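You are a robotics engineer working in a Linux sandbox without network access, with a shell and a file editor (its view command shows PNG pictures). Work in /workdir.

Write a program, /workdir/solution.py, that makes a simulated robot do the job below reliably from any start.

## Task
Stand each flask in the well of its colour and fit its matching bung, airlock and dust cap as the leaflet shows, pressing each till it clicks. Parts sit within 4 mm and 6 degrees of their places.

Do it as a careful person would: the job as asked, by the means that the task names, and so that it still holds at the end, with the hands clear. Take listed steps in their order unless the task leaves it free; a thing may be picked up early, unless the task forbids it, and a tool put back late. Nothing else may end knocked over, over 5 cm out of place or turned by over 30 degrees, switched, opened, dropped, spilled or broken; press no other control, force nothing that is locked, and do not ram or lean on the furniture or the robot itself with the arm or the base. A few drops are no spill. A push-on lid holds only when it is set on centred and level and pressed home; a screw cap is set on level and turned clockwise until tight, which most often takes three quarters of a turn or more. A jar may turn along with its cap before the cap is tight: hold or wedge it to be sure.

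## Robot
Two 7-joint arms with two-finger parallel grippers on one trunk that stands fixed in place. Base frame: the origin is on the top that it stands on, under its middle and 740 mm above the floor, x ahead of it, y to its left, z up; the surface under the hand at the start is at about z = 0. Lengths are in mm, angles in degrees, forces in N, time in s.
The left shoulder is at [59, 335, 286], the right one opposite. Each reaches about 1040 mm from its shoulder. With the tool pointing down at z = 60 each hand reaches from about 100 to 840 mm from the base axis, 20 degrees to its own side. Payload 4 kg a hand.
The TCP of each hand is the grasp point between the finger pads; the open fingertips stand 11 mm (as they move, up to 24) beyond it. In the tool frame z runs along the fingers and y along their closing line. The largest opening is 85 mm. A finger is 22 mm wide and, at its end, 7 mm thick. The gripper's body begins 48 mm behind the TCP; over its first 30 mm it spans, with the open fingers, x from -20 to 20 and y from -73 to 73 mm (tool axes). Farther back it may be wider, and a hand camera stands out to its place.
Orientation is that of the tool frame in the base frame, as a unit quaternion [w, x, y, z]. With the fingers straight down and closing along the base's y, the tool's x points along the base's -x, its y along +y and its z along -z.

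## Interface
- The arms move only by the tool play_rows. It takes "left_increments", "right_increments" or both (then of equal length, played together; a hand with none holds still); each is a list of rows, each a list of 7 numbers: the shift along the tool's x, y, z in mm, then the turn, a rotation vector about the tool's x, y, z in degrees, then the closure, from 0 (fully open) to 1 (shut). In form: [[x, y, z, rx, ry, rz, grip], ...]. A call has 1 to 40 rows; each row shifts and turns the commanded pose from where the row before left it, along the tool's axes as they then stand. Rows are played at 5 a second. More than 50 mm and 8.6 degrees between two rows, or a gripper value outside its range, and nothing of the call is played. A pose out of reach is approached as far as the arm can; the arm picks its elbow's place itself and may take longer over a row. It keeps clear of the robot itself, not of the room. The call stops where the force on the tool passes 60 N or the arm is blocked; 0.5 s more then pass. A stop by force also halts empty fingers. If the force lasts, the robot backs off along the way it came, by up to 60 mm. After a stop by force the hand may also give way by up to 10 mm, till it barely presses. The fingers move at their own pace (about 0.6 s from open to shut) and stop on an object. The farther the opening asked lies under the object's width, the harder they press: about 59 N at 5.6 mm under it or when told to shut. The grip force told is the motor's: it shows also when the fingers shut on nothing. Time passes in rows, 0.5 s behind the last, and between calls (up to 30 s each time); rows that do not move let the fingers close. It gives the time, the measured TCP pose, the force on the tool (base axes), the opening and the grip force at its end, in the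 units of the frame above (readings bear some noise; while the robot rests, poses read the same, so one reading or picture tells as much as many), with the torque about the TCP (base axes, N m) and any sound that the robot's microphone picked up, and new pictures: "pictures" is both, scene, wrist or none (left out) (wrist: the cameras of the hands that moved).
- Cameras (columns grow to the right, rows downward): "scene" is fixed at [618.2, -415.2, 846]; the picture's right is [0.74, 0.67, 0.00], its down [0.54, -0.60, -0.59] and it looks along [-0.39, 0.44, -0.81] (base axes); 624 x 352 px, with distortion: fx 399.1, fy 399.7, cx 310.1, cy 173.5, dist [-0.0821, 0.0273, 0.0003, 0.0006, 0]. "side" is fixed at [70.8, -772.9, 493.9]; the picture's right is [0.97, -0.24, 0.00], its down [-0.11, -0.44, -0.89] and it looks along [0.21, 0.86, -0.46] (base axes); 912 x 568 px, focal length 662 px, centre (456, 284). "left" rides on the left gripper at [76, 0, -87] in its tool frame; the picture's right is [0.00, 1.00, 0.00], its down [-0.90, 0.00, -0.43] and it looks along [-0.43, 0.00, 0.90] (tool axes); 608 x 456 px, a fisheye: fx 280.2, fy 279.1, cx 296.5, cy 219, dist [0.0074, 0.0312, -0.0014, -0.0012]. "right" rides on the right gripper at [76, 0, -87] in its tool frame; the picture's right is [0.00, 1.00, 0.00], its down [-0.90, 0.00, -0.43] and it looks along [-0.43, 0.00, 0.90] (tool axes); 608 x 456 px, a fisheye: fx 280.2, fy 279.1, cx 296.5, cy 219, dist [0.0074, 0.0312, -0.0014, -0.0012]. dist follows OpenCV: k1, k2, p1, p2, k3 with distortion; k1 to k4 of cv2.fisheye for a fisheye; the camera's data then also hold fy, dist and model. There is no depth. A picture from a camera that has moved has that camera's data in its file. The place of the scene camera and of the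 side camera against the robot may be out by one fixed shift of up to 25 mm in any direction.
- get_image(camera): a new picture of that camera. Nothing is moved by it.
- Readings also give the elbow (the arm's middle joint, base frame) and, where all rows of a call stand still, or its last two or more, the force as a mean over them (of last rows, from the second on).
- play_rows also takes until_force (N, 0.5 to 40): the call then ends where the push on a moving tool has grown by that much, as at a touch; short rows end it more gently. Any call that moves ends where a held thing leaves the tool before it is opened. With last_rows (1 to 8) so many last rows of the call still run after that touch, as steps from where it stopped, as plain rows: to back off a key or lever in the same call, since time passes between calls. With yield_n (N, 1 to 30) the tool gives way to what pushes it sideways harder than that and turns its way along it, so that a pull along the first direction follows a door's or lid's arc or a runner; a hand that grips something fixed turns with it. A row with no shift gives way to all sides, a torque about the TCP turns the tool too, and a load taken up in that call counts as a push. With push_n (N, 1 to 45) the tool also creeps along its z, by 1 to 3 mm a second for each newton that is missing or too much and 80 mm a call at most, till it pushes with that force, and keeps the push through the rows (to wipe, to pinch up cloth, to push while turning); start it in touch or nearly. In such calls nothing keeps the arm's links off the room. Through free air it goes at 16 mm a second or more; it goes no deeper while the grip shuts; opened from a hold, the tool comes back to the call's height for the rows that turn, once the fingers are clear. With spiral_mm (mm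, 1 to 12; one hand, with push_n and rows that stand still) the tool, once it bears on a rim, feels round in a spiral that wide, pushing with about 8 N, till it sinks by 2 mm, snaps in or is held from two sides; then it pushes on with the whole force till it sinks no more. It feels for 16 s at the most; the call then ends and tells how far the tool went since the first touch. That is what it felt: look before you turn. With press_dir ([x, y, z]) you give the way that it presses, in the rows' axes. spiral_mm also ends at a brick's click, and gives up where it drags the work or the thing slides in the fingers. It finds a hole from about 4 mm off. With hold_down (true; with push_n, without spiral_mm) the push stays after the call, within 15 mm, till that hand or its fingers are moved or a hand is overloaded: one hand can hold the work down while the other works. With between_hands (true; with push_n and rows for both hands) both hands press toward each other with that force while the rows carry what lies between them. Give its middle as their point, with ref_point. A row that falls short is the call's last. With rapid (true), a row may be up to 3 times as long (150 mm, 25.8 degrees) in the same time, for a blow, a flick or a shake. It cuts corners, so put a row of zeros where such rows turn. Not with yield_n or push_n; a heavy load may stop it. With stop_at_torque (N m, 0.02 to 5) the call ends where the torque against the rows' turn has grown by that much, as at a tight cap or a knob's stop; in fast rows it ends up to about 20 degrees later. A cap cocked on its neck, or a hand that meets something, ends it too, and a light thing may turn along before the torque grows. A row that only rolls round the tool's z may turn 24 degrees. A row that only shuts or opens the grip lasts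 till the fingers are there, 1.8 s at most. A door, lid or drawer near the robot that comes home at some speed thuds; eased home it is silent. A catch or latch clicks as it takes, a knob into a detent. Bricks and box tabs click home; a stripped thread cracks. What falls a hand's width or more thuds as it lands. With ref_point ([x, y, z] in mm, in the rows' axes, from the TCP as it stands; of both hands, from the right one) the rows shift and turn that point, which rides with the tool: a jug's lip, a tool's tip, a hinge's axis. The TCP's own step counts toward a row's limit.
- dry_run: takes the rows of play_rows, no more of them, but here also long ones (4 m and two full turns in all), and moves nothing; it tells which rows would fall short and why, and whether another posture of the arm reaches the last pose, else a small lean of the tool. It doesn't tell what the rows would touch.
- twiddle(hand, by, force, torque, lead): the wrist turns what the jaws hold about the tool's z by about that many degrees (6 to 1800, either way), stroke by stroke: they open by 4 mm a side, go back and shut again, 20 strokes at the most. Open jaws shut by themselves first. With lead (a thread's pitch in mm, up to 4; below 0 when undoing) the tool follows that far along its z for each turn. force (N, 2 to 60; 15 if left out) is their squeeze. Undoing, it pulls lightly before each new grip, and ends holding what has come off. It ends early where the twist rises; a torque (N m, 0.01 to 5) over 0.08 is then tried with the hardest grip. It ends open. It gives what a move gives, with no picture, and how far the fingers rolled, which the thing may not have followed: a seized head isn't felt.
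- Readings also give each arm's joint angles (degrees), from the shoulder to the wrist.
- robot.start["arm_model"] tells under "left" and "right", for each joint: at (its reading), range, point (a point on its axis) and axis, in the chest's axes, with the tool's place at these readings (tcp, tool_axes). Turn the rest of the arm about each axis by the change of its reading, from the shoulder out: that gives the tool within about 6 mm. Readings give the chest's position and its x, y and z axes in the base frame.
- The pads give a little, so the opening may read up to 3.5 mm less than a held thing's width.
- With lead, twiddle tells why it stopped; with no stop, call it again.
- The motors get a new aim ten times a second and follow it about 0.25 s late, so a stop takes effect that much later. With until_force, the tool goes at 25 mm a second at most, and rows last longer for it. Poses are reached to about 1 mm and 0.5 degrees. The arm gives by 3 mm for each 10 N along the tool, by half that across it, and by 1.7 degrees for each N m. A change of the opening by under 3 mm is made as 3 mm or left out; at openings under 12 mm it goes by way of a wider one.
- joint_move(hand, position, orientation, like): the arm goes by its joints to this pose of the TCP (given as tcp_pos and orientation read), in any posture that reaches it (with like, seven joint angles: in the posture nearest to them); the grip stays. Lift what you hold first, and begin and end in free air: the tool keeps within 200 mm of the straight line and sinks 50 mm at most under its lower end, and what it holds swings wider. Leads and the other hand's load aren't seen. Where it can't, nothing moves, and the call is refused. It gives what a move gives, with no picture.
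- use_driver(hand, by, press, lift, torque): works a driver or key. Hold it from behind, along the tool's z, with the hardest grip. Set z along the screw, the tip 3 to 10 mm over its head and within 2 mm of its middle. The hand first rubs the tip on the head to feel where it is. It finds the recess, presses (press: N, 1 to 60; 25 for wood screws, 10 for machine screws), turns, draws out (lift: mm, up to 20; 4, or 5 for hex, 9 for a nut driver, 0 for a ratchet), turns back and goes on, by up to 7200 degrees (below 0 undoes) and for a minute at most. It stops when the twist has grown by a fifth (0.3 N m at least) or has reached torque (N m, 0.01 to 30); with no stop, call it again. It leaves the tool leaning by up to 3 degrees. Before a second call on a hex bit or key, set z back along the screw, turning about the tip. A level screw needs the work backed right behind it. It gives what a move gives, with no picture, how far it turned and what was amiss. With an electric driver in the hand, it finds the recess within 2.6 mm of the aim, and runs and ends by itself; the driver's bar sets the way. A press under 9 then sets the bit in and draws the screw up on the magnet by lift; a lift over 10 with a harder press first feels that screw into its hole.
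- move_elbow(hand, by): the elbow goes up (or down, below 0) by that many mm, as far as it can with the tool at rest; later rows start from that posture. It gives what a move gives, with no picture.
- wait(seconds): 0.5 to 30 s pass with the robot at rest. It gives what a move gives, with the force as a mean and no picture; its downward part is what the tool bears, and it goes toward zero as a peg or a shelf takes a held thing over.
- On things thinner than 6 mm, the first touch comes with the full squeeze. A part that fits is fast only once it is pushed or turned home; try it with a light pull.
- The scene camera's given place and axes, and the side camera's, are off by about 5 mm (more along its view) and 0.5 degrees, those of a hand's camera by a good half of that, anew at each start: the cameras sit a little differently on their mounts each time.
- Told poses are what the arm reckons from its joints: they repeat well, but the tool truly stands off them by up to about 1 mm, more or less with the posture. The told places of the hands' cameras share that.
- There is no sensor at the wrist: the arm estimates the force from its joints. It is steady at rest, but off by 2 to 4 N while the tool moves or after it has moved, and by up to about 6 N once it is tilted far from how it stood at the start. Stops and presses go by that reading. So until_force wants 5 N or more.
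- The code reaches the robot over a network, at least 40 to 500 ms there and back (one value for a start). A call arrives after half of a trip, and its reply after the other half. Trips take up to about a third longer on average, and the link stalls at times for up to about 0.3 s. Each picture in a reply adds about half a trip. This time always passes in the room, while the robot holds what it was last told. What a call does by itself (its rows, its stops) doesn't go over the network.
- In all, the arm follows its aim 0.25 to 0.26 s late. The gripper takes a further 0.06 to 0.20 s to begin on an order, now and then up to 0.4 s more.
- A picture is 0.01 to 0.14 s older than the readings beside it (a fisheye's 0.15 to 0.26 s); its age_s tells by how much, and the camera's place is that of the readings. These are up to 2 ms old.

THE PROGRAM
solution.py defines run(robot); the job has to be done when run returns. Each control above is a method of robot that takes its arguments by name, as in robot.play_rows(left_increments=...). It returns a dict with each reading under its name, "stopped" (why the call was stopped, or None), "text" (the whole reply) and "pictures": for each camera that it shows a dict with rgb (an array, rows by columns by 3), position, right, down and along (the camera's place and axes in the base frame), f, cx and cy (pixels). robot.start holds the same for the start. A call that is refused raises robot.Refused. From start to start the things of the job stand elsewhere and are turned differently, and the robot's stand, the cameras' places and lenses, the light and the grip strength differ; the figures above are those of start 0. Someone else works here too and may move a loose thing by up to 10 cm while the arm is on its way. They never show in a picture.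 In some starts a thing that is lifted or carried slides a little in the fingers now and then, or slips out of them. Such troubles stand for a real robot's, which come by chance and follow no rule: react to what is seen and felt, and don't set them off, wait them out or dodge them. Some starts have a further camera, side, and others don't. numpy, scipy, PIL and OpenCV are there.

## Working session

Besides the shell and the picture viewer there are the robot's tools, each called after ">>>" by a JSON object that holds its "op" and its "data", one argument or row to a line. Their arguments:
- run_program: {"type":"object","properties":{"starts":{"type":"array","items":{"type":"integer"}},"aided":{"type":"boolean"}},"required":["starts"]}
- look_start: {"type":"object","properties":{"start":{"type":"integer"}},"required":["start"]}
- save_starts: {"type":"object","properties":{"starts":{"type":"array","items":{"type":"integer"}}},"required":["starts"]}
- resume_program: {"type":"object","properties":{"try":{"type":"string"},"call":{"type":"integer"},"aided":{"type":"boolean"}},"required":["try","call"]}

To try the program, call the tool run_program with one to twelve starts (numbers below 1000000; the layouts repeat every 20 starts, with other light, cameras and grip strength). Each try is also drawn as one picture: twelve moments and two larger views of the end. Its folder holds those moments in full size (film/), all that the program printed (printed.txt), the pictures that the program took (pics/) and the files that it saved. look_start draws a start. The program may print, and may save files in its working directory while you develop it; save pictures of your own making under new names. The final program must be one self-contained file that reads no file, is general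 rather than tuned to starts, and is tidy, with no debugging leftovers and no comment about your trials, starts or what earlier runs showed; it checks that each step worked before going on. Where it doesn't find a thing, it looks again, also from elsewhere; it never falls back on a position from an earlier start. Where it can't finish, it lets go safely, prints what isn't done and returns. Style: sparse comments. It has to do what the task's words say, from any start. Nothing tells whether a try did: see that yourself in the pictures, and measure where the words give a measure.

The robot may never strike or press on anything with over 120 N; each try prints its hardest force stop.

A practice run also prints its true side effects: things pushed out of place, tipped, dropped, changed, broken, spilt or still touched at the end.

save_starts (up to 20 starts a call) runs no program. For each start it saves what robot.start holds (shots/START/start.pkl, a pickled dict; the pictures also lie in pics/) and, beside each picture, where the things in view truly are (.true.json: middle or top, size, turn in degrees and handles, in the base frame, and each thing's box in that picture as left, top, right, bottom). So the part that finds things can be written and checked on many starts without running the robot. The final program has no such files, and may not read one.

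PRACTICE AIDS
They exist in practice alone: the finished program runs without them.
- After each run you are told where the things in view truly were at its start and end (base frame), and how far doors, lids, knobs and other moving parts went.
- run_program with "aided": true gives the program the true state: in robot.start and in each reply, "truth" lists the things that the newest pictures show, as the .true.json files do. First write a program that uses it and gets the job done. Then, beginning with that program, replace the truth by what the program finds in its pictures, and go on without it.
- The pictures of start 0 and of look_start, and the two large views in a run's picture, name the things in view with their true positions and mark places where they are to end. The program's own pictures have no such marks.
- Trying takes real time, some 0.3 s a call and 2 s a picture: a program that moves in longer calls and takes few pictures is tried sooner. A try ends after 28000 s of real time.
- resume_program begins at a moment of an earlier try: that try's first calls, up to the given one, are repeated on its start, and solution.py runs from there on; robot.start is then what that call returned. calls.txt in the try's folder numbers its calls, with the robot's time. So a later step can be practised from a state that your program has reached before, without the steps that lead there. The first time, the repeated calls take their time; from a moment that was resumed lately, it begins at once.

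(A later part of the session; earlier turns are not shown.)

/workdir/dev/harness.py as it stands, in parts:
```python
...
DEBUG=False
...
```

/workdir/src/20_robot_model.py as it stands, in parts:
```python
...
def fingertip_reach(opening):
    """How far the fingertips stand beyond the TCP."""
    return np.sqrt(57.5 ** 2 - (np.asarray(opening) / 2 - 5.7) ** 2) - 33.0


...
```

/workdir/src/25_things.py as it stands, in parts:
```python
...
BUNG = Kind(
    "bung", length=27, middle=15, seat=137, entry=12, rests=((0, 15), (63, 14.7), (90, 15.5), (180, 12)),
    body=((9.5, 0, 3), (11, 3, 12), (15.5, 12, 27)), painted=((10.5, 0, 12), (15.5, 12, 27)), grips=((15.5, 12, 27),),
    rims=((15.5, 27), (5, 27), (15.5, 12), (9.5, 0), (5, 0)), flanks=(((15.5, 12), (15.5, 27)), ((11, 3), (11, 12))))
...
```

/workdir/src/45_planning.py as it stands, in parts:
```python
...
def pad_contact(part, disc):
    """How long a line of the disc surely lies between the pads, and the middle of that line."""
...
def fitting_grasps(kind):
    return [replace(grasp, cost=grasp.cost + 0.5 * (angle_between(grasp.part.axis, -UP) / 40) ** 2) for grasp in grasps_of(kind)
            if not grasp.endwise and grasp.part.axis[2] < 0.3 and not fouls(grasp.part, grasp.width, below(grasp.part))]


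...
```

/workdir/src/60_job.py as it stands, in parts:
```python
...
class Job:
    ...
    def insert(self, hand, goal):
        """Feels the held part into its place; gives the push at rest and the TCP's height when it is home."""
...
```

```bash
cd /workdir && cat src/40_scene.py dev/harness.py build.sh
```

```text
# ---------------------------------------------------------------- what is where

TABLE_X, TABLE_Y = np.arange(-120, 800, 3.0), np.arange(-780, 740, 3.0)


def agreement(views, points, *names, among="seen"):
    """For each layer, the share of the views that show it at the points."""
    sums = np.zeros((len(names) + 1, len(points)), np.float32)
    for view in views:
        weight = view.sharpness(points)
        near = np.flatnonzero(weight > 0.05)
        if len(near):
            sums[:, near] += np.array(view.sample(points[near], *names, among)) * weight[near]
    return sums[:-1] / (sums[-1] + 0.1)


def border(half, inset, count=60):
    x, y = half - inset
    corners = np.array([(x, y), (-x, y), (-x, -y), (x, -y), (x, y)])
    lengths = np.cumsum([0, x, y, x, y])
    return np.column_stack([np.interp(np.linspace(0, lengths[-1], count, endpoint=False), lengths, c) for c in corners.T])


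def find_spot(views, pattern, xs, ys, yaws):
    """Best place and score of a pattern: (layer, height, points that should show it, points that should not)."""
    maps = [agreement(views, grid(TABLE_X, TABLE_Y, [z]), name).reshape(len(TABLE_X), -1) for name, z, _, _ in pattern]

    def lookup(image, spots, points):
        x, y = np.moveaxis(spots[:, None, :2] + points @ transposed(turn(2, spots[:, 2])[:, :2, :2]), -1, 0)
        return cv2.remap(image, np.float32(y - TABLE_Y[0]) / 3, np.float32(x - TABLE_X[0]) / 3, cv2.INTER_LINEAR).mean(1)

    spots, step = grid(xs, ys, yaws), np.array([v[1] - v[0] for v in (xs, ys, yaws)], float)
    for _ in range(6):
        scores = np.concatenate([np.mean([lookup(image, chunk, yes) - lookup(image, chunk, no)
                                          for image, (_, _, yes, no) in zip(maps, pattern)], 0)
                                 for chunk in np.array_split(spots, len(spots) // 10000 + 1)])
        best, step = spots[np.argsort(-scores)[:8]], step / 2
        spots = np.unique((best[:, None] + grid(*[(-1, 0, 1)] * 3) * step).reshape(-1, 3), axis=0)
    return Spot(*best[0]), scores.max()


def mark_centre(view, stand, along, colour):
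    """Where a view shows the middle of a well's mark, in the camera's axes; None unless all of it shows."""
    us, vs = np.arange(-44, 44.1, 0.5), np.arange(-16, 16.1, 0.5)
    points = stand.point(grid(us + along, vs + MARK_OFFSET, [STAND_TOP])).reshape(len(us), len(vs), 3)
    shown = view.sample(points, colour)[0]
    blobs, count = ndimage.label(shown > 0.3)
    if count == 0 or view.sharpness(points.mean((0, 1))) < 0.5:
        return None
    blob = blobs == 1 + np.bincount(blobs.ravel())[1:].argmax()
    length, width = np.sqrt(12 * stand.local(points[blob])[:, :2].var(0))
    if not (60.5 < length < 66.5 and 8.5 < width < 14.5):
        return None
    return (np.average(points[blob], 0, shown[blob]) - view.origin) @ view.axes


def mark_offset(view, stand, along, colour, sight=None):
    """How far from its reckoned place a view shows a well's mark; None unless all of it shows."""
    sight = mark_centre(view, stand, along, colour) if sight is None else sight
    if sight is None:
        return None
    ray = view.axes @ sight
    return view.origin + ray * (STAND_TOP - view.origin[2]) / ray[2] - stand.point([along, MARK_OFFSET, STAND_TOP])


class Scene:
    def __init__(self):
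        self.board = self.stand = self.leaflet = None
        self.wells = {}
        self.supports, self.cloth = [], []
        self.parts = {}
        self.fitted = set()
        self.marks = {}

    def walls(self):
        x, y = (self.board.x + 440, self.board.y + 585) if self.board else (700, 555)
        return [Box([x + 500, 0, 500], [500, 3000, 1500]), Box([0, y + 500, 500], [3000, 500, 1500]),
                Box([400, y - 1750, 0], [600, 500, 200])]

    def leaflet_solids(self):
        half = np.array([LEAFLET_HALF_WIDTH, LEAFLET_RUN / 2, LEAFLET_HEIGHT / 2])
        return [Wedge(self.leaflet.point([0, half[1], half[2]]), half, self.leaflet.rot),
                self.leaflet.box([0, LEAFLET_RUN + 25, 60], [LEAFLET_HALF_WIDTH, 30, 60])]

    def solids(self, without=()):
        """All that is in the way, less the parts with these keys."""
        if self.stand is None:
            return MAST + self.walls() + [Wedge([500, 0, 135], [450, 75, 140], turn(2, -90)), Box([650, 0, 0], [75, 450, 275]),
                                          Box([300, 0, 0], [300, 700, 140])]
        loose = [solid for key, part in self.parts.items() if key not in without for solid in part.solids()]
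        return MAST + self.walls() + self.leaflet_solids() + self.supports + self.cloth + loose

    def well(self, colour):
        return self.stand.point([self.wells[colour], 0, 0])

    def seated(self, kind, colour):
        return Part(kind, colour, self.well(colour) + (kind.seat + kind.middle) * UP, UP)

    def find_fixtures(self, views):
        """Finds board, stand, leaflet and cloth; tells whether they all showed."""
        board, board_score = find_spot(
            views, [("pale", BOARD_TOP, np.vstack([border(BOARD_HALF, i) for i in (3, 9)]),
                     np.vstack([border(BOARD_HALF, -i) for i in (3, 9)]))],
            np.arange(150, 470, 8), np.arange(-200, 280, 8), np.arange(-114, -65, 3))
        self.balance(views, board)
        marks = grid(np.add.outer(np.array([-1, 0, 1]) * WELL_PITCH, (-22, 0, 22)).ravel(), [MARK_OFFSET])
        stand, stand_score = find_spot(
            views, [("slate", STAND_TOP, border(STAND_HALF, 14, 24), border(STAND_HALF, -10, 24)),
                    ("paint", STAND_TOP, marks, marks * [1, -1])],
            np.arange(120, 600, 9), np.arange(-380, 450, 9), np.arange(0, 360, 5))
        foot, ends = np.linspace(-200, 200, 30), np.array([-1, 1]) * LEAFLET_HALF_WIDTH
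        sides = [("paper", z, grid(np.outer(ends, (0.96, 0.98)).ravel(), [z * LEAFLET_RUN / LEAFLET_HEIGHT]),
                  grid(np.outer(ends, (1.02, 1.04)).ravel(), [z * LEAFLET_RUN / LEAFLET_HEIGHT])) for z in (20, 50, 90)]
        leaflet, leaflet_score = find_spot(
            views, [("paper", 3, grid(foot, (3, 8)), grid(foot, (-3, -8)))] * 3 + sides,
            np.arange(330, 660, 6), np.arange(-280, 300, 9), np.arange(-120, -59, 2))
        self.scores = board_score, stand_score, leaflet_score
        if board_score < 0.08 or stand_score < 0.35 or leaflet_score < 0.2:
            return False
        shown = agreement(views, stand.point(np.column_stack([marks, np.full(9, STAND_TOP)])), *COLOURS).reshape(3, 3, 3).mean(-1)
        self.wells = {COLOURS[c]: (place - 1) * WELL_PITCH for c, place in zip(*optimize.linear_sum_assignment(-shown))}
        self.board, self.leaflet, self.stand = board, leaflet, self.calibrate(views, stand)
        self.supports = [board.box([0, 0, 0], [*BOARD_HALF, BOARD_TOP]), board.box([232.5, 25, 0], [57.5, 60, RACK_TOP]),
                         self.stand.box([0, 0, 0], [*STAND_HALF, STAND_TOP])]
        self.find_cloth(views)
        return True

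    @staticmethod
    def balance(views, board):
        points = board.point(grid(np.arange(-300, 301, 15), np.arange(-120, 121, 15), [BOARD_TOP]))
        for camera in {view.camera for view in views}:
            own = [view for view in views if view.camera is camera]
            shown = np.vstack([rgb[wood > 0.5] for rgb, wood in (view.sample(points, "rgb", "wood") for view in own)])
            if len(shown) > 300:
                camera.gain = camera.gain * BOARD_COLOUR / np.median(shown, 0)
                for view in own:
                    view.layers = {}

    def calibrate(self, views, stand):
        """Adjusts the stand's place and the cameras' mounts till all views agree on the marks."""
        cameras = list({view.camera: 0 for view in views})
        sights = [(view, along, mark_centre(view, stand, along, colour)) for view in views for colour, along in self.wells.items()]
        sights = [sight for sight in sights if sight[2] is not None]
        start = np.concatenate([[stand.x, stand.y, stand.yaw]] + [camera.mount for camera in cameras])
        doubt = np.concatenate([[5, 5, 3]] + [camera.doubt for camera in cameras])

        def errors(values):
            for camera, mount in zip(cameras, values[3:].reshape(-1, 6)):
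                camera.mount = mount
            misses = [mark_offset(view, Spot(*values[:3]), along, None, sight)[:2] / 0.4 for view, along, sight in sights]
            return np.concatenate([np.arcsinh(misses).ravel(), (values - start) / doubt])

        best = optimize.least_squares(errors, start, diff_step=None, x_scale=doubt).x
        self.errors = errors(best)[:2 * len(sights)]
        for camera in cameras:
            if sum(sight[0].camera is camera for sight in sights) > 6:
                camera.doubt = np.repeat([0.2, 0.03], 3)
        return Spot(*best[:3])

    def find_cloth(self, views):
        floor = grid(TABLE_X, TABLE_Y, [3])
        floor = floor[(agreement(views, floor, "cloth")[0] > 0.5) & (floor[:, 0] > self.board.x - 400)]
        points = (floor[:, None] + np.multiply.outer(np.arange(0, 120, 3), UP)).reshape(-1, 3)
        points = points[agreement(views, points, "cloth")[0] > 0.7] if len(floor) > 100 else []
        self.cloth = [Voxels(points, 3.0)] if len(points) > 100 else []

    def screens(self, part):
        """What may hide a part from a camera."""
        others = [other for key, other in self.parts.items() if key != (part.kind, part.colour) and other.kind is FLASK]
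        return MAST + self.supports + self.leaflet_solids() + [
            Cylinder(other.at(3), other.at(84), 27) for other in others]

    def rays(self, views, part, margin, step=None):
        known = [other for (kind, colour), other in self.parts.items() if colour == part.colour and kind is not part.kind]
        return Rays(views, part.colour, part.centre, part.kind.extent + margin, step or part.kind.extent / 11,
                    self.screens(part), known, part.kind is FLASK)

    def floor(self, point):
        """The height of the surface under a point."""
        return max([0.0] + [box.half[2] for box in self.supports if box.distance(point * [1, 1, 0]) < 0])

    def rest_poses(self, part):
        """The ways in which a part may lie still near this pose."""
        kind, yaw, poses = part.kind, yaw_of(part.axis), []
        for floor in {self.floor(part.centre + 7 * side) for side in heading(np.arange(0, 360, 90))}:
            holed = (kind, floor) in ((FLASK, STAND_TOP), (AIRLOCK, RACK_TOP))
            poses += [replace(part, axis=heading(yaw + back, tilt), centre=np.array([*part.centre[:2], floor + height]))
                      for tilt, height in kind.rests + holed * ((0, kind.middle - kind.entry),)
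                      for back in ((0, 180) if tilt % 180 else (0,))]
        return [pose for pose in poses if abs(pose.centre[2] - part.centre[2]) < 8 + 0.25 * kind.extent]

    def leans(self, part):
        """Whether a part touches two things or more, as one does that lies aslant."""
        skin = part.skin()
        others = [other.solids() for key, other in self.parts.items() if key != (part.kind, part.colour)]
        groups = [[solid] for solid in self.supports + self.cloth] + [self.leaflet_solids(), MAST] + others
        gaps = [skin[:, 2].min()] + [min(solid.distance(skin).min() for solid in group) for group in groups]
        return np.sum(np.array(gaps) < 3.5) > 1 and min(gaps[:4]) > -5

    def outline_fit(self, views, guess):
        """The pose near a guessed place whose outline suits the patch of its colour best, and how well it does."""
        rays = self.rays(views, guess, 14)
        if len(rays.points) < 50:
            return guess, 0.0
        part = rough_fit(rays, guess, guess.kind.extent / 7, 120)
        return part, rays.match(part)[0]

    def best_pose(self, views, loose):
        """Tries the rest poses near an outline fit and free ones; the best and its score."""
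        rays, screens, fits = self.rays(views, loose, 14, loose.kind.extent / 14), self.screens(loose), []
        least = rays.match(loose)[0] - 0.15
        for rest in self.rest_poses(loose):
            rest = rough_fit(rays, rest, np.array([3, 3, 0]), (0, 0, 40), count=100)
            if rays.match(rest)[0] > least:
                rest, clarity = fine_fit(rest, views, (10, 10, 0.2), (0, 0, 20), solids=screens)
                sunk = clearance(self.supports, rest.skin(), 0.0) < -4 and rest.axis[2] < 0.99
                fits.append((rest, clarity * (0.7 if sunk else 1)))
        for way in (loose, loose.reversed()):
            way, clarity = fine_fit(rough_fit(rays, way, 2, 12, count=100), views, 20, 30, solids=screens, reaches=(5, 3, 2))
            apart = all(angle_between(way.axis, rest.axis) > 7 or norm(way.centre - rest.centre) > 5 for rest, _ in fits)
            fits.append((way, clarity * (0.95 if apart and self.leans(way) else 0.75)))
        if DEBUG: print("      ", loose.kind.name, [(round(angle_between(w.axis, UP)), round(np.degrees(np.arctan2(w.axis[1], w.axis[0]))), round(rays.match(w)[0], 2), round(float(c), 2)) for w, c in fits])
        return max(((way, np.sqrt(clarity) * rays.match(way)[0]) for way, clarity in fits), key=lambda fit: fit[1])

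    def missing(self):
        return len(self.parts) < len(KINDS) * len(COLOURS)

    def forget(self, views, near, radius):
        """Drops the loose parts near a place, and the fitted ones that the views show to be gone."""
        for key, part in list(self.parts.items()):
            if key in self.fitted:
                match, area = self.rays(views, part, 14).match(part)
                if match > 0.25 or area < 300:
                    continue
                self.fitted.remove(key)
            elif norm((part.centre - near)[:2]) > radius:
                continue
            del self.parts[key]

    def refined(self, views, part):
        """A known part's pose from close views, of which the last is new; None if that one doesn't show it."""
        match, area = self.rays(views[-1:], part, 14).match(part)
        if match < 0.3 and area > 150:
            return None
        rests = any(norm(rest.centre - part.centre) < 1.5 and angle_between(rest.axis, part.axis) < 1 for rest in self.rest_poses(part))
        spread, swing = ((3, 3, 0.2), (0, 0, 5)) if rests else (2, 4)
        return fine_fit(part, views, spread, swing, solids=self.screens(part), reaches=(4, 2))[0]

    def berths(self, part):
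        """Poses on free, level ground in which a part may be set down, the better ones first."""
        xs, ys = np.arange(-160, 170, 20) + self.board.x, np.arange(-420, 430, 20) + self.board.y
        points = grid(xs, ys, [20])
        things = [solid for solid in self.solids(without=[part.key]) if solid is not self.supports[0]]
        room = clearance(things, points[:, None], 0.0, most=90, table=-np.inf) - part.kind.extent
        level = np.abs(box_distance(np.abs(self.board.local(points)[:, :2]) - BOARD_HALF)) > part.kind.extent + 8
        merit = np.where(level & (room > 15), room - 0.05 * norm(points - [self.board.x, self.board.y, 0]), -np.inf)
        spots = []
        while len(spots) < 4 and merit.max() > -np.inf:
            spots.append(points[merit.argmax()])
            merit[norm(points - spots[-1]) < 70] = -np.inf
        for tilt, height in part.kind.rests:
            for spot, yaw in itertools.product(spots, (0, 180, 90, 270, 45, 135, 225, 315) if tilt else (0,)):
                if tilt < 100 and tilt != 63:
                    yield replace(part, centre=np.array([*spot[:2], self.floor(spot) + height]), axis=heading(yaw, tilt))

    def find_parts(self, views):
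        """Looks for all parts whose place is not known."""
        xs, ys = np.arange(-390, 440, 6) + self.board.x, np.arange(-700, 600, 6) + self.board.y
        points = grid(xs, ys, (7, 15, 23, 31, 40, 50, 60, 70))
        over = clearance(self.supports + self.cloth, points[:, None], 0.0)
        free = (over > 3) & (clearance(MAST, points[:, None], 0.0) > 3) & (
            clearance(self.leaflet_solids(), points[:, None] + UP * 5, 0.0) > 10)
        shown = dict(zip(COLOURS, agreement(views, points, *COLOURS, among="matt") * free))
        for kinds, blur, highest in (([FLASK], (7, 7, 3), 70), ([BUNG, AIRLOCK, CAP], (3, 3, 1), 32)):
            for colour in COLOURS:
                known = [solid for part in self.parts.values() for solid in part.solids()]
                heat = shown[colour] ** 2 * (clearance(known, points[:, None] + UP * 0.1, 0.0) > 5)
                heat = ndimage.uniform_filter(heat.reshape(len(xs), len(ys), -1), blur).ravel() * (over < highest)
                self.pick_out(views, colour, [kind for kind in kinds if (kind, colour) not in self.parts], points, heat)

    def identify(self, views, colour, kinds, seed):
        """Which of the kinds lies at a place: its pose and score."""
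        views = sorted(views, key=lambda view: -view.sharpness(seed) * view.sample(seed[None], "seen")[0][0])[:8]
        outlines = sorted((self.outline_fit(views, Part(kind, colour, seed, UP)) for kind in kinds), key=lambda fit: -fit[1])
        best = outlines[0][0], 0.0
        for loose, match in outlines:
            if match > max(0.45, outlines[0][1] - 0.15, best[1] / 0.75):
                best = max(best, self.best_pose(views, loose), key=lambda fit: fit[1])
        if DEBUG: print("   seed", colour, seed.round(), [(p.kind.name, round(m, 2)) for p, m in outlines], best[0].kind.name, round(float(best[1]), 2))
        return best

    def pick_out(self, views, colour, kinds, points, heat):
        """Tries the hottest places in turn; doubtful ones are tried again once the clear ones are known."""
        doubtful = []
        for _ in range(len(kinds) + 4):
            if heat.max() < 0.12 or not kinds:
                break
            seed = points[heat.argmax()]
            part, score = self.identify(views, colour, kinds, seed)
            heat[norm(points - seed) < 25] = 0
            if score > (0.4 if part.kind is FLASK else 0.52):
                kinds = self.accept(part, kinds, score)
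                heat[np.min([solid.distance(points) for solid in part.solids()], 0) < 16] = 0
            elif score > 0.25:
                doubtful.append((score, seed))
        for _, seed in sorted(doubtful, key=lambda entry: -entry[0]):
            if kinds:
                part, score = self.identify(views, colour, kinds, seed)
                kinds = self.accept(part, kinds, score) if score > 0.33 else kinds

    def accept(self, part, kinds, score):
        taken = [solid for other in self.parts.values() for solid in other.solids()]
        if clearance(taken, part.centre[None], 0.0) < 3:
            return kinds
        self.parts[part.kind, part.colour] = part
        self.marks[part.kind, part.colour] = score
        return [kind for kind in kinds if kind is not part.kind]



# ---- dev harness (never part of the final file)
import pickle as _pk, time as _tm, zlib as _zl
DEBUG=False
_LOG=[]; _T0=_tm.time(); _last={}
def _dump(): _pk.dump(_LOG,open('log.pkl','wb'))
def _wrap(cls,name,before=None,after=None):
    f=getattr(cls,name)
    def g(self,*a,**k):
        if before: before(self,*a,**k)
        r=f(self,*a,**k)
        if after: after(self,r,*a,**k)
        return r
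    setattr(cls,name,g)
_n=[0]
def _call(self,r,control,**k):
    _n[0]+=1; _last['t']=self.reply.get('time_s')
    if control=='get_image': _last['truth']=r.get('truth')
    elif r.get('heard') and r['heard']!='snap' or r['stopped'] and 'until_force' not in k: _say('   !',control,r.get('heard'),(r['stopped'] or '')[:110])
_wrap(Link,'call',after=_call)
def _say(*a): print(f"[{_n[0]} {_last.get('t',0):.0f}s]",*a,flush=True)
def _pt(p): return None if p is None else (p.kind.name,p.colour,p.centre,p.axis)
def _look(self,v):
    pic=dict(v.picture); pic['rgb']=cv2.imencode('.png',pic['rgb'])[1]; S=_last['job'].scene
    _LOG.append(dict(n=_n[0],tag=_last.get('tag'),cam=self.name,pic=pic,truth=_last.get('truth'),r={k:v for k,v in self.link.reply.items() if k not in('pictures','truth','arm_model')},
        mount=self.camera.mount.copy(),gain=self.camera.gain.copy(),held=_pt(self.grasp and self.grasp.part),parts=[_pt(p) for p in S.parts.values()],fitted=[(k.name,c) for k,c in S.fitted],
        fix=S.stand and dict(board=vars(S.board),stand=vars(S.stand),leaflet=vars(S.leaflet),wells=S.wells)))
    v.n=len(_LOG)-1
_wrap(Hand,'look',after=_look)
def _err(p):
    T=[a for a in _last.get('truth') or [] if a['name'].endswith(p.kind.name)]; c=p.at(p.kind.length/2)
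    s=f"{np.round(c,1)} t{angle_between(p.axis,UP):.0f}"
    if T: t=min(T,key=lambda a:norm(c-a['centre'])); s+=f" err {np.round(c-t['centre'],1)} t{t['tilt']}"
    return s
def _tag(t): return lambda self,*a,**k:_last.update(tag=t,job=self)
for _f in('survey','inspect','pick','hover','take_stock'): _wrap(Job,_f,before=_tag(_f))
_wrap(Job,'take_stock',after=lambda self,r,*a:(_say('stock',len(self.scene.parts),'cpu %.0f'%_tm.process_time()),_dump()))
_wrap(Job,'inspect',after=lambda self,r,hand,key:_say('inspect',self.scene.parts[key],f'#{len(_LOG)-1}',_err(self.scene.parts[key])))
def _pick(self,hand,st,key,views):
    g=st.grasp.part; _say(f"  pick {hand.name} w{st.grasp.width:.0f} slant {np.degrees(np.arctan2(g.axis[0],-g.axis[2])):.0f} tilt {angle_between(st.rot[:,2],-UP):.0f} open {st.opening:.0f} cost {st.cost:.1f}")
_wrap(Job,'pick',before=_pick)
_wrap(Scene,'refined',after=lambda self,r,views,part:_say('  refined',r and _err(r),r and np.round(r.centre-part.centre,1)))
_wrap(Job,'check_grasp',before=lambda self,hand,view:_last.update(g=hand.grasp.part),
      after=lambda self,r,hand,view:_say(f'  held #{view.n} w{hand.opening}',_err(hand.held),'change',np.round(hand.grasp.part.centre-_last['g'].centre,1),'%.1f deg'%angle_between(hand.grasp.part.axis,_last['g'].axis)))
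_wrap(Job,'aim',after=lambda self,r,view,goal:_say('  aim',np.round(r.centre-goal.centre,1)))
_wrap(Hand,'pose_for',after=lambda self,r,goal:_last.update(home=r[0]))
_wrap(Hand,'lower',after=lambda self,r,*a,**k:self.grasp and _say('    lower',r,'to',np.round(self.position-_last['home'],1),'F',self.reading('force')))
_wrap(Hand,'ease',before=lambda self,rest:_last.update(peak=self.push-rest))
_wrap(Hand,'press',after=lambda self,r,*a:_say('    press',r,'peak %.0f'%_last['peak'],'at',np.round(self.position-_last['home'],1)))
_wrap(Job,'finish',before=lambda self:_dump(),after=lambda self,r:_say('end real %.0f cpu %.0f'%(_tm.time()-_T0,_tm.process_time())))
_run=run
def run(robot):
    try: _run(robot)
    finally: _dump()
#!/bin/bash
# build.sh [dev files...]: concatenates src/ (and dev extras) into solution.py
cd /workdir; cat src/*.py "$@" > solution.py; python3 -c "import ast;ast.parse(open('solution.py').read())"
```

```bash
cd /workdir && ls runs/016_start26 runs/016_start39; head -c 5000 runs/016_start26/printed.txt; echo; sed -n 25,40p runs/016_start39/calls.txt | cut -c1-420
```

```text
runs/016_start26:
calls.txt
film.png
log.pkl
printed.txt
solution.py

runs/016_start39:
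calls.txt
film.png
log.pkl
printed.txt
solution.py
[29 78s] stock 12 cpu 13
[34 100s] inspect red flask #13 [336.9 208.4  70.1] t0 err [-0.1  0.4  0.1] t0
[34 100s]   pick left w32 slant 0 tilt 0 open 48 cost 9.2
[37 105s]   refined [337.  208.3  70.1] t0 err [0.  0.3 0.1] t0 [ 0.2 -0.2  0. ]
[45 117s]   held #15 w32.0 [339.7 -77.6 160.2] t0 err [ 0.7  0.4 -1.8] t1 change [-0.5  0.1  2. ] 0.3 deg
[45 117s]   aim [-0.7 -1.3  0. ]
[47 121s]     lower True to [ 0.3  0.7 -1. ] F [-1.2  1.8  2.8]
[48 122s]     lower True to [ 0.3  0.6 -1. ] F [-2.   2.9  7.1]
[57 135s] inspect green flask #17 [389.8 306.1  70. ] t0 err [-0.2  0.1  0. ] t0
[57 135s]   pick left w32 slant 0 tilt 0 open 48 cost 8.9
[60 139s]   refined None None
the green flask is not where it was; looking again
[70 160s] stock 12 cpu 18
[78 180s] inspect yellow flask #24 [230.9 314.3  70.2] t0 err [-0.1  0.3  0.2] t0
[78 180s]   pick right w32 slant 0 tilt 0 open 48 cost 10.5
[81 184s]   refined [231.1 314.5  70.1] t0 err [0.1 0.5 0.1] t0 [ 0.1  0.2 -0.1]
[87 195s]   held #26 w31.2 [340.5  98.1 163.2] t0 err [-0.5  1.1  0.2] t0 change [ 0.5  0.4 -0.8] 0.4 deg
[87 195s]   aim [-0.3 -0.3  0. ]
[90 201s]     lower True to [-0.1  0.1  1.2] F [ 0.7  0.1 -2. ]
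[91 202s]     lower True to [-0.2  0.1  1.2] F [ 0.6  0.4 -2. ]
[100 217s] inspect green flask #28 [390.  305.4  70.1] t0 err [-0.  -0.6  0.1] t0
[100 217s]   pick left w32 slant 0 tilt 0 open 48 cost 8.8
[103 222s]   refined [390.  305.5  70.2] t0 err [-0.  -0.5  0.2] t0 [0.  0.1 0.1]
[112 237s]   held #30 w31.2 [339.   10.1 160.4] t1 err [-1.   0.1 -1.6] t0 change [-0.5 -0.   1.3] 0.6 deg
[112 237s]   aim [0. 0. 0.]
[116 243s]     lower True to [ 0.7 -0.5 -1.1] F [-0.2  1.   2.5]
[117 244s]     lower True to [ 0.7 -1.4 -1.2] F [-1.   0.7  7.6]
[128 266s] inspect red bung #32 [159.2  59.2  13.8] t63 err [ 1.2  0.2 -0.2] t63
[128 266s]   pick right w31 slant 45 tilt 18 open 47 cost 12.7
[131 271s]   refined [158.9  59.3  13.5] t63 err [ 0.9  0.3 -0.5] t63 [-0.3  0.1 -0.2]
the fingers missed the red bung; looking again
[153 314s] stock 12 cpu 26
[162 334s] inspect green bung #39 [239.8 185.6  22.1] t0 err [-0.2  0.6 -0.9] t0
[162 334s]   pick right w31 slant 0 tilt 0 open 47 cost 9.4
[165 339s]   refined [240.1 185.6  21.8] t0 err [ 0.1  0.6 -1.2] t0 [ 0.4 -0.1 -0.3]
the fingers missed the green bung; looking again
[185 374s] stock 12 cpu 28
[192 392s] inspect yellow bung #46 [  73.3 -210.8   13.5] t0 err [ 0.3 -0.8 -0.5] t0
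[192 392s]   pick left w31 slant -15 tilt 15 open 47 cost 11.0
[195 398s]   refined [  73.1 -210.6   13.5] t0 err [ 0.1 -0.6 -0.5] t0 [-0.2  0.3  0.1]
the fingers missed the yellow bung; looking again
[217 446s] stock 12 cpu 35
[223 458s] inspect red bung #53 [160.2  58.5  13.7] t63 err [ 1.2 -0.5 -0.3] t63
[223 458s]   pick right w31 slant -45 tilt 18 open 47 cost 13.0
[227 466s]   refined [159.9  58.6  13.3] t63 err [ 0.9 -0.4 -0.7] t63 [-0.4  0.  -0.3]
the fingers missed the red bung; looking again
[248 508s] stock 12 cpu 39
[255 524s] inspect yellow bung #60 [  73.4 -210.9   13.6] t0 err [ 0.4  0.1 -0.4] t0
[255 524s]   pick left w31 slant -15 tilt 15 open 47 cost 11.7
[259 537s]   refined [  73.4 -210.8   13.6] t0 err [ 0.4  0.2 -0.4] t0 [-0.1  0.   0.1]
the fingers missed the yellow bung; looking again
[285 583s] stock 12 cpu 45
[291 597s] inspect green bung #67 [239.3 185.5  22.1] t0 err [-0.7  0.5 -0.9] t0
[291 597s]   pick right w31 slant 0 tilt 0 open 47 cost 10.5
[297 613s]   refined [239.3 185.3  21.9] t0 err [-0.7  0.3 -1.1] t0 [ 0.  -0.2 -0.2]
the fingers missed the green bung; looking again
[317 648s] stock 12 cpu 48
[326 667s] inspect red bung #74 [160.3  57.7  13.7] t63 err [ 1.3 -0.3 -0.3] t63
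[326 667s]   pick right w31 slant -75 tilt 12 open 47 cost 13.3
[329 674s]   refined [160.2  57.6  13.5] t63 err [ 1.2 -0.4 -0.5] t63 [-0.1 -0.1 -0.2]
the fingers missed the red bung; looking again
[356 720s] stock 12 cpu 51
[364 741s] inspect yellow bung #81 [  72.5 -211.3   13.5] t0 err [-0.5 -0.3 -0.5] t0
[364 741s]   pick left w31 slant -15 tilt 15 open 47 cost 11.4
[369 751s]   refined [  72.5 -211.2   13.5] t0 err [-0.5 -0.2 -0.5] t0 [0.  0.2 0. ]
the fingers missed the yellow bung; looking again
Traceback (most recent call last):
  File "solution.py", line 1695, in work
    self.handle(key, hand, due)
    ~~~~~~~~~~~^^^^^^^^^^^^^^^^
  File "solution.py", line 1654, in handle
    self.pick(hand, take, key, views)
    ~~~~~~~~~^^^^^^^^^^^^^^^^^^^^^^^^
  File "solution.py", line 1726, in g
    r=f(self,*a,**k)
  File "solution.py", line 1726, in g
    r=f(self,*a,**k)
  File "solution.py", line 1536, in pick
    raise Setback(f"the fingers missed the {part}")
<run_path>.Setback: the fingers missed the yellow bung

During handling of the above exception, another exception occurred:

Traceback (most recent call last):
25 84.0 s get_image
26 91.2 s joint_move
27 91.5 s get_image
28 98.7 s joint_move
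29 99.0 s get_image
30 111.8 s play_rows
31 115.3 s joint_move
32 115.6 s get_image
33 119.4 s joint_move
34 119.7 s get_image
35 126.4 s joint_move
36 126.7 s get_image
37 133.4 s joint_move
38 133.7 s get_image
39 139.0 s joint_move
40 139.3 s get_image
```

```bash
cd /workdir; grep -n "" runs/016_start26/calls.txt | sed -n 1,3p | cut -c1-300
```

```text
1:1 2.8 s joint_move
2:2 3.8 s play_rows
3:3 5.6 s joint_move
```

```bash
cd /workdir && sed -n 128,140p runs/016_start26/calls.txt; sed -n 368,385p runs/016_start26/calls.txt; echo; head -c 1500 runs/016_start39/printed.txt; sed -n 40,75p runs/016_start39/calls.txt | tr '\n' ';'; cat dev/e4.py | head -50
```

```text
128 266.2 s get_image
129 270.1 s joint_move
130 271.4 s play_rows
131 271.5 s get_image
132 272.6 s play_rows
133 273.6 s play_rows
134 274.6 s play_rows
135 278.4 s play_rows
136 279.4 s play_rows
137 280.7 s play_rows
138 282.1 s play_rows
139 283.5 s play_rows
140 287.5 s joint_move
368 751.3 s play_rows
369 751.4 s get_image
370 755.3 s play_rows
371 756.6 s play_rows
372 758.0 s play_rows
373 759.4 s play_rows
374 762.6 s joint_move
375 765.6 s joint_move
376 767.0 s play_rows
377 769.6 s joint_move
378 771.6 s joint_move
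379 771.6 s get_image
380 774.1 s joint_move
381 774.2 s get_image
382 776.6 s joint_move
383 779.9 s joint_move
384 784.6 s joint_move
385 787.0 s joint_move

Traceback (most recent call last):
  File "solution.py", line 1768, in run
    try: _run(robot)
         ~~~~^^^^^^^
  File "solution.py", line 1712, in run
    job.work()
    ~~~~~~~~^^
  File "solution.py", line 1689, in work
    self.take_stock()
    ~~~~~~~~~~~~~~~^^
  File "solution.py", line 1726, in g
    r=f(self,*a,**k)
  File "solution.py", line 1726, in g
    r=f(self,*a,**k)
  File "solution.py", line 1468, in take_stock
    views += self.survey()
             ~~~~~~~~~~~^^
  File "solution.py", line 1726, in g
    r=f(self,*a,**k)
  File "solution.py", line 1434, in survey
    self.go(hand, posture)
    ~~~~~~~^^^^^^^^^^^^^^^
  File "solution.py", line 1419, in go
    hand.travel(posture, self.scene.solids())
    ~~~~~~~~~~~^^^^^^^^^^^^^^^^^^^^^^^^^^^^^^
  File "solution.py", line 1379, in travel
    self.hop(via)
    ~~~~~~~~^^^^^
  File "solution.py", line 1372, in hop
    self.hop(posture)
    ~~~~~~~~^^^^^^^^^
  File "solution.py", line 1372, in hop
    self.hop(posture)
    ~~~~~~~~^^^^^^^^^
  File "solution.py", line 1372, in hop
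    self.hop(posture)
    ~~~~~~~~^^^^^^^^^
  File "solution.py", line 1371, in hop
    self.hop((start + posture) / 2)
    ~~~~~~~~^^^^^^^^^^^^^^^^^^^^^^^
  File "solution.py"40 139.3 s get_image;41 147.2 s joint_move;42 147.5 s get_image;43 150.5 s joint_move;44 153.2 s joint_move;45 154.4 s play_rows;46 168.7 s joint_move;47 169.0 s get_image;48 182.9 s joint_move;49 183.2 s get_image;50 190.9 s joint_move;51 195.2 s joint_move;52 199.5 s joint_move;53 202.2 s joint_move;54 204.8 s joint_move;55 206.6 s joint_move;56 208.6 s joint_move;57 210.0 s joint_move;58 211.9 s joint_move;59 213.4 s joint_move;60 215.2 s joint_move;61 216.7 s joint_move;62 218.5 s joint_move;63 219.9 s joint_move;64 221.8 s joint_move;65 223.2 s joint_move;66 225.0 s joint_move;67 226.4 s joint_move;68 228.3 s joint_move;69 229.7 s joint_move;70 231.6 s joint_move;71 233.0 s joint_move;72 234.8 s joint_move;73 236.2 s joint_move;74 238.1 s joint_move;75 239.5 s joint_move;def run(robot):
    b=X(robot); h='left'
```

```bash
cd /workdir && cat > dev/t.py <<'EOF'
import sys; sys.path.insert(0,'dev')
import glob,pickle,numpy as np
src=''.join(open(f).read() for f in sorted(glob.glob('src/*.py'))); DEBUG=False; exec(src)
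for g in fitting_grasps(BUNG)[:12]:
    p=g.part; print(np.round(p.centre,1),np.round(p.axis,2),round(g.cost,1),g.width,np.round(pad_contact(p,BUNG.grips[0])[0],1), 'tip',fingertip_reach(g.width))
EOF
OMP_NUM_THREADS=1 python3 dev/t.py
```

```text
[-0.   0.  24.2] [ 0.  0. -1.] 7.9 31.0 10.0 tip 23.65871512838956
[-2.   0.  24.2] [ 0.  0. -1.] 8.0 31.0 10.0 tip 23.65871512838956
[ 2.   0.  24.2] [ 0.  0. -1.] 8.0 31.0 10.0 tip 23.65871512838956
[-4.   0.  24.2] [ 0.  0. -1.] 8.3 31.0 10.0 tip 23.65871512838956
[ 4.   0.  24.2] [ 0.  0. -1.] 8.3 31.0 10.0 tip 23.65871512838956
[-6.   0.  24.2] [ 0.  0. -1.] 8.9 31.0 10.0 tip 23.65871512838956
[ 6.   0.  24.2] [ 0.  0. -1.] 8.9 31.0 10.0 tip 23.65871512838956
[-0.   0.  26.2] [ 0.  0. -1.] 9.2 31.0 8.0 tip 23.65871512838956
[ 1.2  0.  26. ] [-0.26  0.   -0.97] 9.2 31.0 8.0 tip 23.65871512838956
[-1.2  0.  26. ] [ 0.26  0.   -0.97] 9.2 31.0 8.0 tip 23.65871512838956
[ 3.6  0.  26. ] [-0.26  0.   -0.97] 9.3 31.0 8.0 tip 23.65871512838956
[-3.6  0.  26. ] [ 0.26  0.   -0.97] 9.3 31.0 8.0 tip 23.65871512838956
```

```bash
cd /workdir && cp solution.py /tmp/sol_016.py && cat > solution.py <<'EOF'
def run(robot):
    s=robot.start
    print(s['text'][:1500])
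    r=robot.play_rows(right_increments=[[0,0,0,0,0,0,1]]*3, pictures='both')
    print(r['text'][:1200])
EOF
```

```text
(no output)
```

>>> {"op": "resume_program", "data": {
  "try": "016_start26",
  "call": 137,
  "aided": true
}}

```text
start 26: the program ran to its end; ended at 282 s after 1 calls; force stops 0; side effects: bramble bung is still touched; picture: runs/017_start26/film.png
truly, at the start (base frame, mm): slate flask stand middle [340.0, 10.0, 27.0], turned -90.0 degrees; ginger flask middle [231.0, 314.0, 70.0], turned 56.0 degrees; nettle flask middle [390.0, 306.0, 70.0], turned -54.0 degrees; bramble flask middle [337.0, 208.0, 70.0], turned 170.0 degrees; rubber bung middle [73.0, -210.0, 14.0], turned -156.0 degrees; airlock middle [484.0, -18.0, 15.0], turned -27.0 degrees; dust cap middle [127.0, -83.0, 7.0], turned 18.0 degrees; rubber bung middle [240.0, 185.0, 23.0], turned -54.0 degrees; airlock middle [418.0, -295.0, 24.0], turned 95.0 degrees; dust cap middle [240.0, -270.0, 16.0], turned -123.0 degrees; rubber bung middle [158.0, 59.0, 14.0], turned 31.0 degrees; airlock middle [330.0, -317.0, 15.0], turned 158.0 degrees; dust cap middle [258.0, -69.0, 16.0], turned 178.0 degrees; airlock leaflet middle [615.0, 46.0, 133.0], turned -94.0 degrees; airlock parts board middle [305.0, 10.0, 13.0], turned -90.0 degrees; teal t-shirt middle [308.0, -539.0, 35.0], its own corners (two of the hem, then the upper outer ends) [[333.0, -599.0, 1.0], [286.0, -548.0, 1.0], [319.0, -433.0, 1.0], [348.0, -515.0, 1.0]], the middle of its top edge [330.0, -523.0, 77.0], 17% lying open
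truly, at the end (base frame, mm): slate flask stand middle [340.0, 10.0, 27.0], turned -90.0 degrees; ginger flask middle [340.0, 97.0, 88.0], turned 57.0 degrees; nettle flask middle [340.0, 9.0, 88.0], turned -102.0 degrees; bramble flask middle [339.0, -79.0, 88.0], turned 115.0 degrees; rubber bung middle [73.0, -210.0, 14.0], turned -156.0 degrees; airlock middle [484.0, -18.0, 15.0], turned -27.0 degrees; dust cap middle [127.0, -83.0, 7.0], turned 18.0 degrees; rubber bung middle [240.0, 185.0, 23.0], turned -54.0 degrees; airlock middle [418.0, -295.0, 24.0], turned 95.0 degrees; dust cap middle [240.0, -270.0, 16.0], turned -123.0 degrees; rubber bung middle [159.0, 60.0, 14.0], turned 30.0 degrees; airlock middle [330.0, -317.0, 15.0], turned 158.0 degrees; dust cap middle [258.0, -69.0, 16.0], turned 178.0 degrees; airlock parts board middle [305.0, 10.0, 13.0], turned -90.0 degrees
time_s: 280.7
left_tcp_pos: [268.8, 405.3, 635.7]
left_orientation: [-0.004, 0.901, 0.313, 0.298]
left_force: [1.0, -1.5, 0.4]
left_mean force: [1.0, -1.53, 0.41]
left_ft_torque: [0.2, 0.24, 0.1]
left_opening: 47.6
left_gripper_force: 0.1
left_joint angles: [-19.4, -24.8, 0.3, 69.8, 0.2, 100.2, -18.4]
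left_elbow: [-108.0, 276.0, 668.1]
right_tcp_pos: [140.5, 60.5, 35.6]
right_orientation: [0.156, 0.011, 0.988, -0.003]
right_force: [0.3, 0.5, 1.1]
right_mean force: [0.37, 0.17, 0.36]
right_ft_torque: [0.03, -0.09, -0.02]
right_opening: 23.2
right_gripper_force: 58.7
right_joint angles: [92.9, 38.4, 1.4, 116.8, 34.9, 30.6, 55.7]
right_elbow: [51.8, -68.9, 616.1]
right joints allow a turn about the tool's z of: [120.0, -150.0]
chest position: [-0.1, 0.2, 285.8]
chest axes: [[1.0, 0.0, 0.0], [0.0, 1.0, 0.0], [0.0, 0.0, 1.0]]
time_s: 281.9
left_tcp_pos: [268.8, 405.3, 635.7]
left_orientation: [-0.004, 0.901, 0.313, 0.298]
left_force: [1.0, -1.5, 0.4]
left_mean force: [1.0, -1.53, 0.42]
left_ft_torque: [0.18, 0.24, 0.07]
left_opening: 47.6
left_gripper_force: 0.1
left_joint angles: [-19.5, -24.8, 0.3, 69.8, 0.2, 100.2, -18.4]
left_elbow: [-108.0, 276.0, 668.1]
right_tcp_pos: [140.6, 60.5, 35.6]
right_orientation: [0.156, 0.011, 0.988, -0.003]
right_force: [0.3, 0.7, 1.4]
right_mean force: [0.32, 0.63, 1.21]
right_ft_torque: [0.03, -0.09, -0.02]
right_opening: 23.2
right_gripper_force: 58.8
right_joint angles: [92.9, 38.4, 1.4, 116.8, 34.9, 30.6, 55.7]
right_elbow: [51.8, -68.9, 616.1]
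right joints allow a turn about the tool's z of: [120.0, -150.0]
chest position: [-0.1, 0.2, 285.8]
chest axes: [[1.0, 0.0, 0.0], [0.0, 1.0, 0.0], [0.0, 0.0, 1.0]]
```

```bash
cd /workdir; ls runs/017_start26 runs/017_start26/pics | head -30; grep -rh "grasp bung" runs/*/printed.txt | cut -c1-250
```

```text
runs/017_start26:
calls.txt
film
film.png
pics
printed.txt
solution.py

runs/017_start26/pics:
169_right.json
169_right.png
169_scene.json
169_scene.png
grasp bung [210.2, 306.3, 168.4] F [-0.6, -0.2, 0.4] T [-0.03, -0.05, -0.01] w 0.0 {'stopped': None, 'time_s': 49.6}
grasp bung [209.2, 306.7, 45.5] F [1.8, 0.2, 0.0] T [-0.16, 0.21, 0.04] w 22.7 {'stopped': '', 'time_s': 39.3}
```

View /workdir/runs/017_start26/pics/169_right.png

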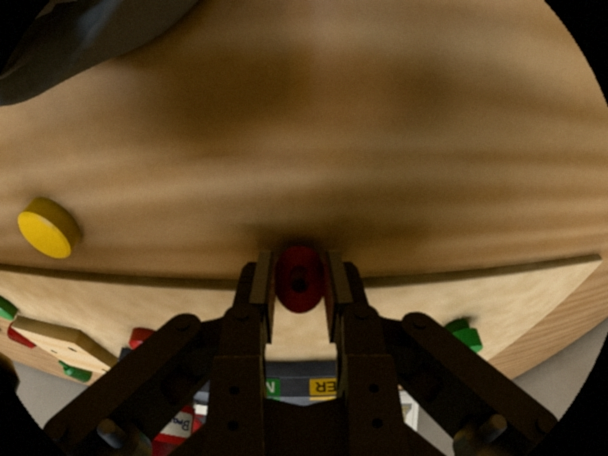

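```bash
cd /workdir && grep -rhE "grasp (bung|airlock|cap)|relax|press" runs/00[4-6]*/printed.txt runs/01[0-5]*/printed.txt 2>/dev/null | cut -c1-190 | head -60
```

```text
press {'push_n': 12, 'spiral_mm': 5} [373.5, 47.2, 156.1] F [-0.1, 5.3, 4.0] T [0.3, 0.13, -0.02] w 30.8 {'stopped': None, 'time_s': 33.6, 'the left tool went since the first touch': [4.8, -
press {'push_n': 20} [373.4, 46.8, 156.1] F [-2.3, 7.4, 16.8] T [0.44, 0.22, -0.05] w 30.8 {'stopped': None, 'time_s': 35.2}
press {'push_n': 30} [373.5, 45.9, 156.0] F [-3.4, 8.8, 25.2] T [0.35, 0.2, -0.11] w 30.8 {'stopped': None, 'time_s': 36.9}
press {'push_n': 40} [373.4, 45.4, 155.9] F [-6.2, 10.1, 35.3] T [0.37, 0.23, -0.1] w 30.8 {'stopped': None, 'time_s': 38.6}
grasp bung [210.2, 306.3, 168.4] F [-0.6, -0.2, 0.4] T [-0.03, -0.05, -0.01] w 0.0 {'stopped': None, 'time_s': 49.6}
press {'push_n': 12, 'spiral_mm': 5} [369.9, 48.3, 173.1] F [0.0, 2.0, 9.2] T [0.05, -0.14, 0.02] w 0.0 {'stopped': None, 'time_s': 74.9, 'the left tool went since the first touch': [-0.3, -
press {'push_n': 20} [370.7, 48.1, 173.0] F [0.0, 2.1, 18.6] T [0.4, -0.1, 0.04] w 0.0 {'stopped': None, 'time_s': 76.5}
press {'push_n': 30} [372.2, 47.4, 173.1] F [-1.4, 5.0, 31.8] T [0.19, -0.34, 0.11] w 0.0 {'stopped': None, 'time_s': 78.2}
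press {'push_n': 40} [373.5, 47.1, 172.9] F [-0.7, 6.6, 39.4] T [-0.01, -0.29, 0.03] w 0.0 {'stopped': None, 'time_s': 79.9}
press {'push_n': 45} [374.5, 46.4, 173.0] F [0.6, 6.7, 45.9] T [0.13, -0.26, 0.1] w 0.0 {'stopped': None, 'time_s': 81.6}
press {'push_n': 30} [367.7, 49.5, 155.3] F [-4.5, 5.9, 27.3] T [0.05, 0.11, 0.1] w 31.6 {'stopped': '', 'time_s': 17.8}
grasp bung [209.2, 306.7, 45.5] F [1.8, 0.2, 0.0] T [-0.16, 0.21, 0.04] w 22.7 {'stopped': '', 'time_s': 39.3}
press {'push_n': 10} [369.0, 50.5, 174.5] F [-1.0, -2.9, 11.3] T [-0.15, 0.24, -0.02] w 30.8 {'stopped': '', 'time_s': 49.5}
press {'push_n': 15} [369.0, 50.7, 174.5] F [-1.5, -3.0, 14.0] T [-0.25, 0.29, 0.03] w 30.8 {'stopped': '', 'time_s': 51.1}
press {'push_n': 20} [368.9, 50.8, 174.4] F [-1.9, -4.9, 20.6] T [-0.23, 0.34, 0.0] w 30.8 {'stopped': '', 'time_s': 52.8}
press {'push_n': 25} [369.0, 50.9, 174.3] F [-2.6, -5.3, 24.4] T [-0.3, 0.34, 0.02] w 30.8 {'stopped': '', 'time_s': 54.5}
press {'push_n': 30} [369.3, 51.2, 174.1] F [-2.9, -6.3, 29.5] T [-0.3, 0.36, 0.04] w 30.8 {'stopped': '', 'time_s': 56.1}
press {'push_n': 40} [369.5, 51.0, 171.8] F [-4.2, -7.9, 39.3] T [-0.45, 0.39, 0.04] w 30.8 {'stopped': '', 'time_s': 57.8, 'heard': 'snap'}
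relax [369.8, 50.2, 171.9] F [-1.0, -5.2, 17.9] T [-0.22, 0.23, -0.07] w 30.8 {'stopped': '', 'time_s': 58.9}
grasp airlock [360.6, -288.5, 25.5] F [-1.5, 0.4, -1.0] T [-0.01, -0.27, -0.16] w 29.2 {'stopped': '', 'time_s': 85.2}
press [368.8  37.7 199. ] F [0.  0.1 2. ] w 29.2 None  137.1
press [369.   37.7 198.8] F [-0.3 -0.3  5.9] w 29.2 None  138.1
press [369.1  37.7 198.8] F [-0.8 -0.7  8. ] w 29.2 None  139.1
press [369.3  37.7 198.7] F [-1.2 -1.4 12. ] w 29.2 None  140.0
press [369.3  37.7 198.4] F [-1.7 -1.9 14.1] w 29.2 None  141.0
press [369.3  37.8 198.3] F [-1.9 -2.1 16.1] w 29.2 None  142.0
press [369.4  37.8 198.2] F [-2.6 -2.6 19. ] w 29.2 None  142.9
press [369.3  37.6 198. ] F [-2.4 -2.5 20.3] w 29.2 None  143.9
press [369.4  37.6 197.4] F [-1.9 -2.  25.3] w 29.2 snap  144.9
relax [369.3  37.6 197.4] F [-0.5 -0.4 14.5] w 29.2 None  146.1
relax [369.1  37.5 197.6] F [0.2 0.3 9.1] w 29.2 None  147.0
relax [369.   37.4 197.6] F [-0.7  1.   3.7] w 29.2 None  148.0
relax [369.   37.4 197.6] F [-0.7  1.1  3.8] w 29.2 None  148.9
relax [369.1  37.6 197.6] F [-1.   0.8  1.7] w 29.2 None  149.9
press [466.3  56.5 424.3] F [ 1.3 -0.3 -0.3] w 0.0 None  216.0
press [466.3  56.6 422.6] F [ 0.4 -0.5  0.5] w 0.0 None  217.0
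press [466.7  56.9 421.1] F [ 2.  -0.5 -0.3] w 0.0 None  217.9
press [466.6  57.1 419.5] F [ 1.  -1.  -0.6] w 0.0 None  218.9
press [466.7  57.3 418.2] F [ 0.4  0.  -1. ] w 0.0 None  219.9
press [466.4  57.3 416.5] F [ 1.  -0.4 -0.7] w 0.0 None  220.8
press [466.6  57.3 415.4] F [ 1.2 -0.1 -0.6] w 0.0 None  221.8
press [466.7  57.2 413.6] F [ 1.5 -0.2 -0.7] w 0.0 None  222.8
press [466.5  57.6 412.5] F [ 0.9 -0.4 -0.1] w 0.0 None  223.7
press [466.9  57.6 410.9] F [ 0.5  1.  -1.2] w 0.0 None  224.7
press [466.8  57.2 409. ] F [ 1.1 -0.1 -0.9] w 0.0 None  225.7
press [466.7  57.3 407.6] F [ 1.6  0.  -0.4] w 0.0 None  226.6
press [466.9  57.4 405.8] F [ 1.   0.7 -0.6] w 0.0 None  227.6
press [467.   57.4 404.6] F [ 0.6 -0.4 -1.3] w 0.0 None  228.6
press [369.2  48.5 225.1] F [ 0.6 -0.2  3.2] w 36.7 None  211.0
press [369.3  48.7 225.1] F [ 0.3 -0.5  4.4] w 36.7 None  212.0
press [369.5  48.9 225. ] F [-0.1 -0.5  6.7] w 36.7 None  212.9
press [369.5  49.5 225.2] F [-0.7 -1.  10.2] w 36.7 None  213.9
press [370.1  49.7 224.9] F [-0.7 -0.9 12.1] w 36.7 None  214.8
press [370.1  49.7 224.7] F [-1.3 -1.5 14.7] w 36.7 None  215.8
press [370.4  49.9 224.7] F [-1.6 -2.  16.1] w 36.7 None  216.8
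press [369.5  49.7 223.8] F [-0.8 -2.3 18.4] w 36.7 snap  217.7
relax [369.3  49.2 223.8] F [0.6 0.3 5.3] w 36.7 None  218.9
relax [369.9  48.8 223.8] F [1.2 0.5 2. ] w 36.7 None  219.9
```

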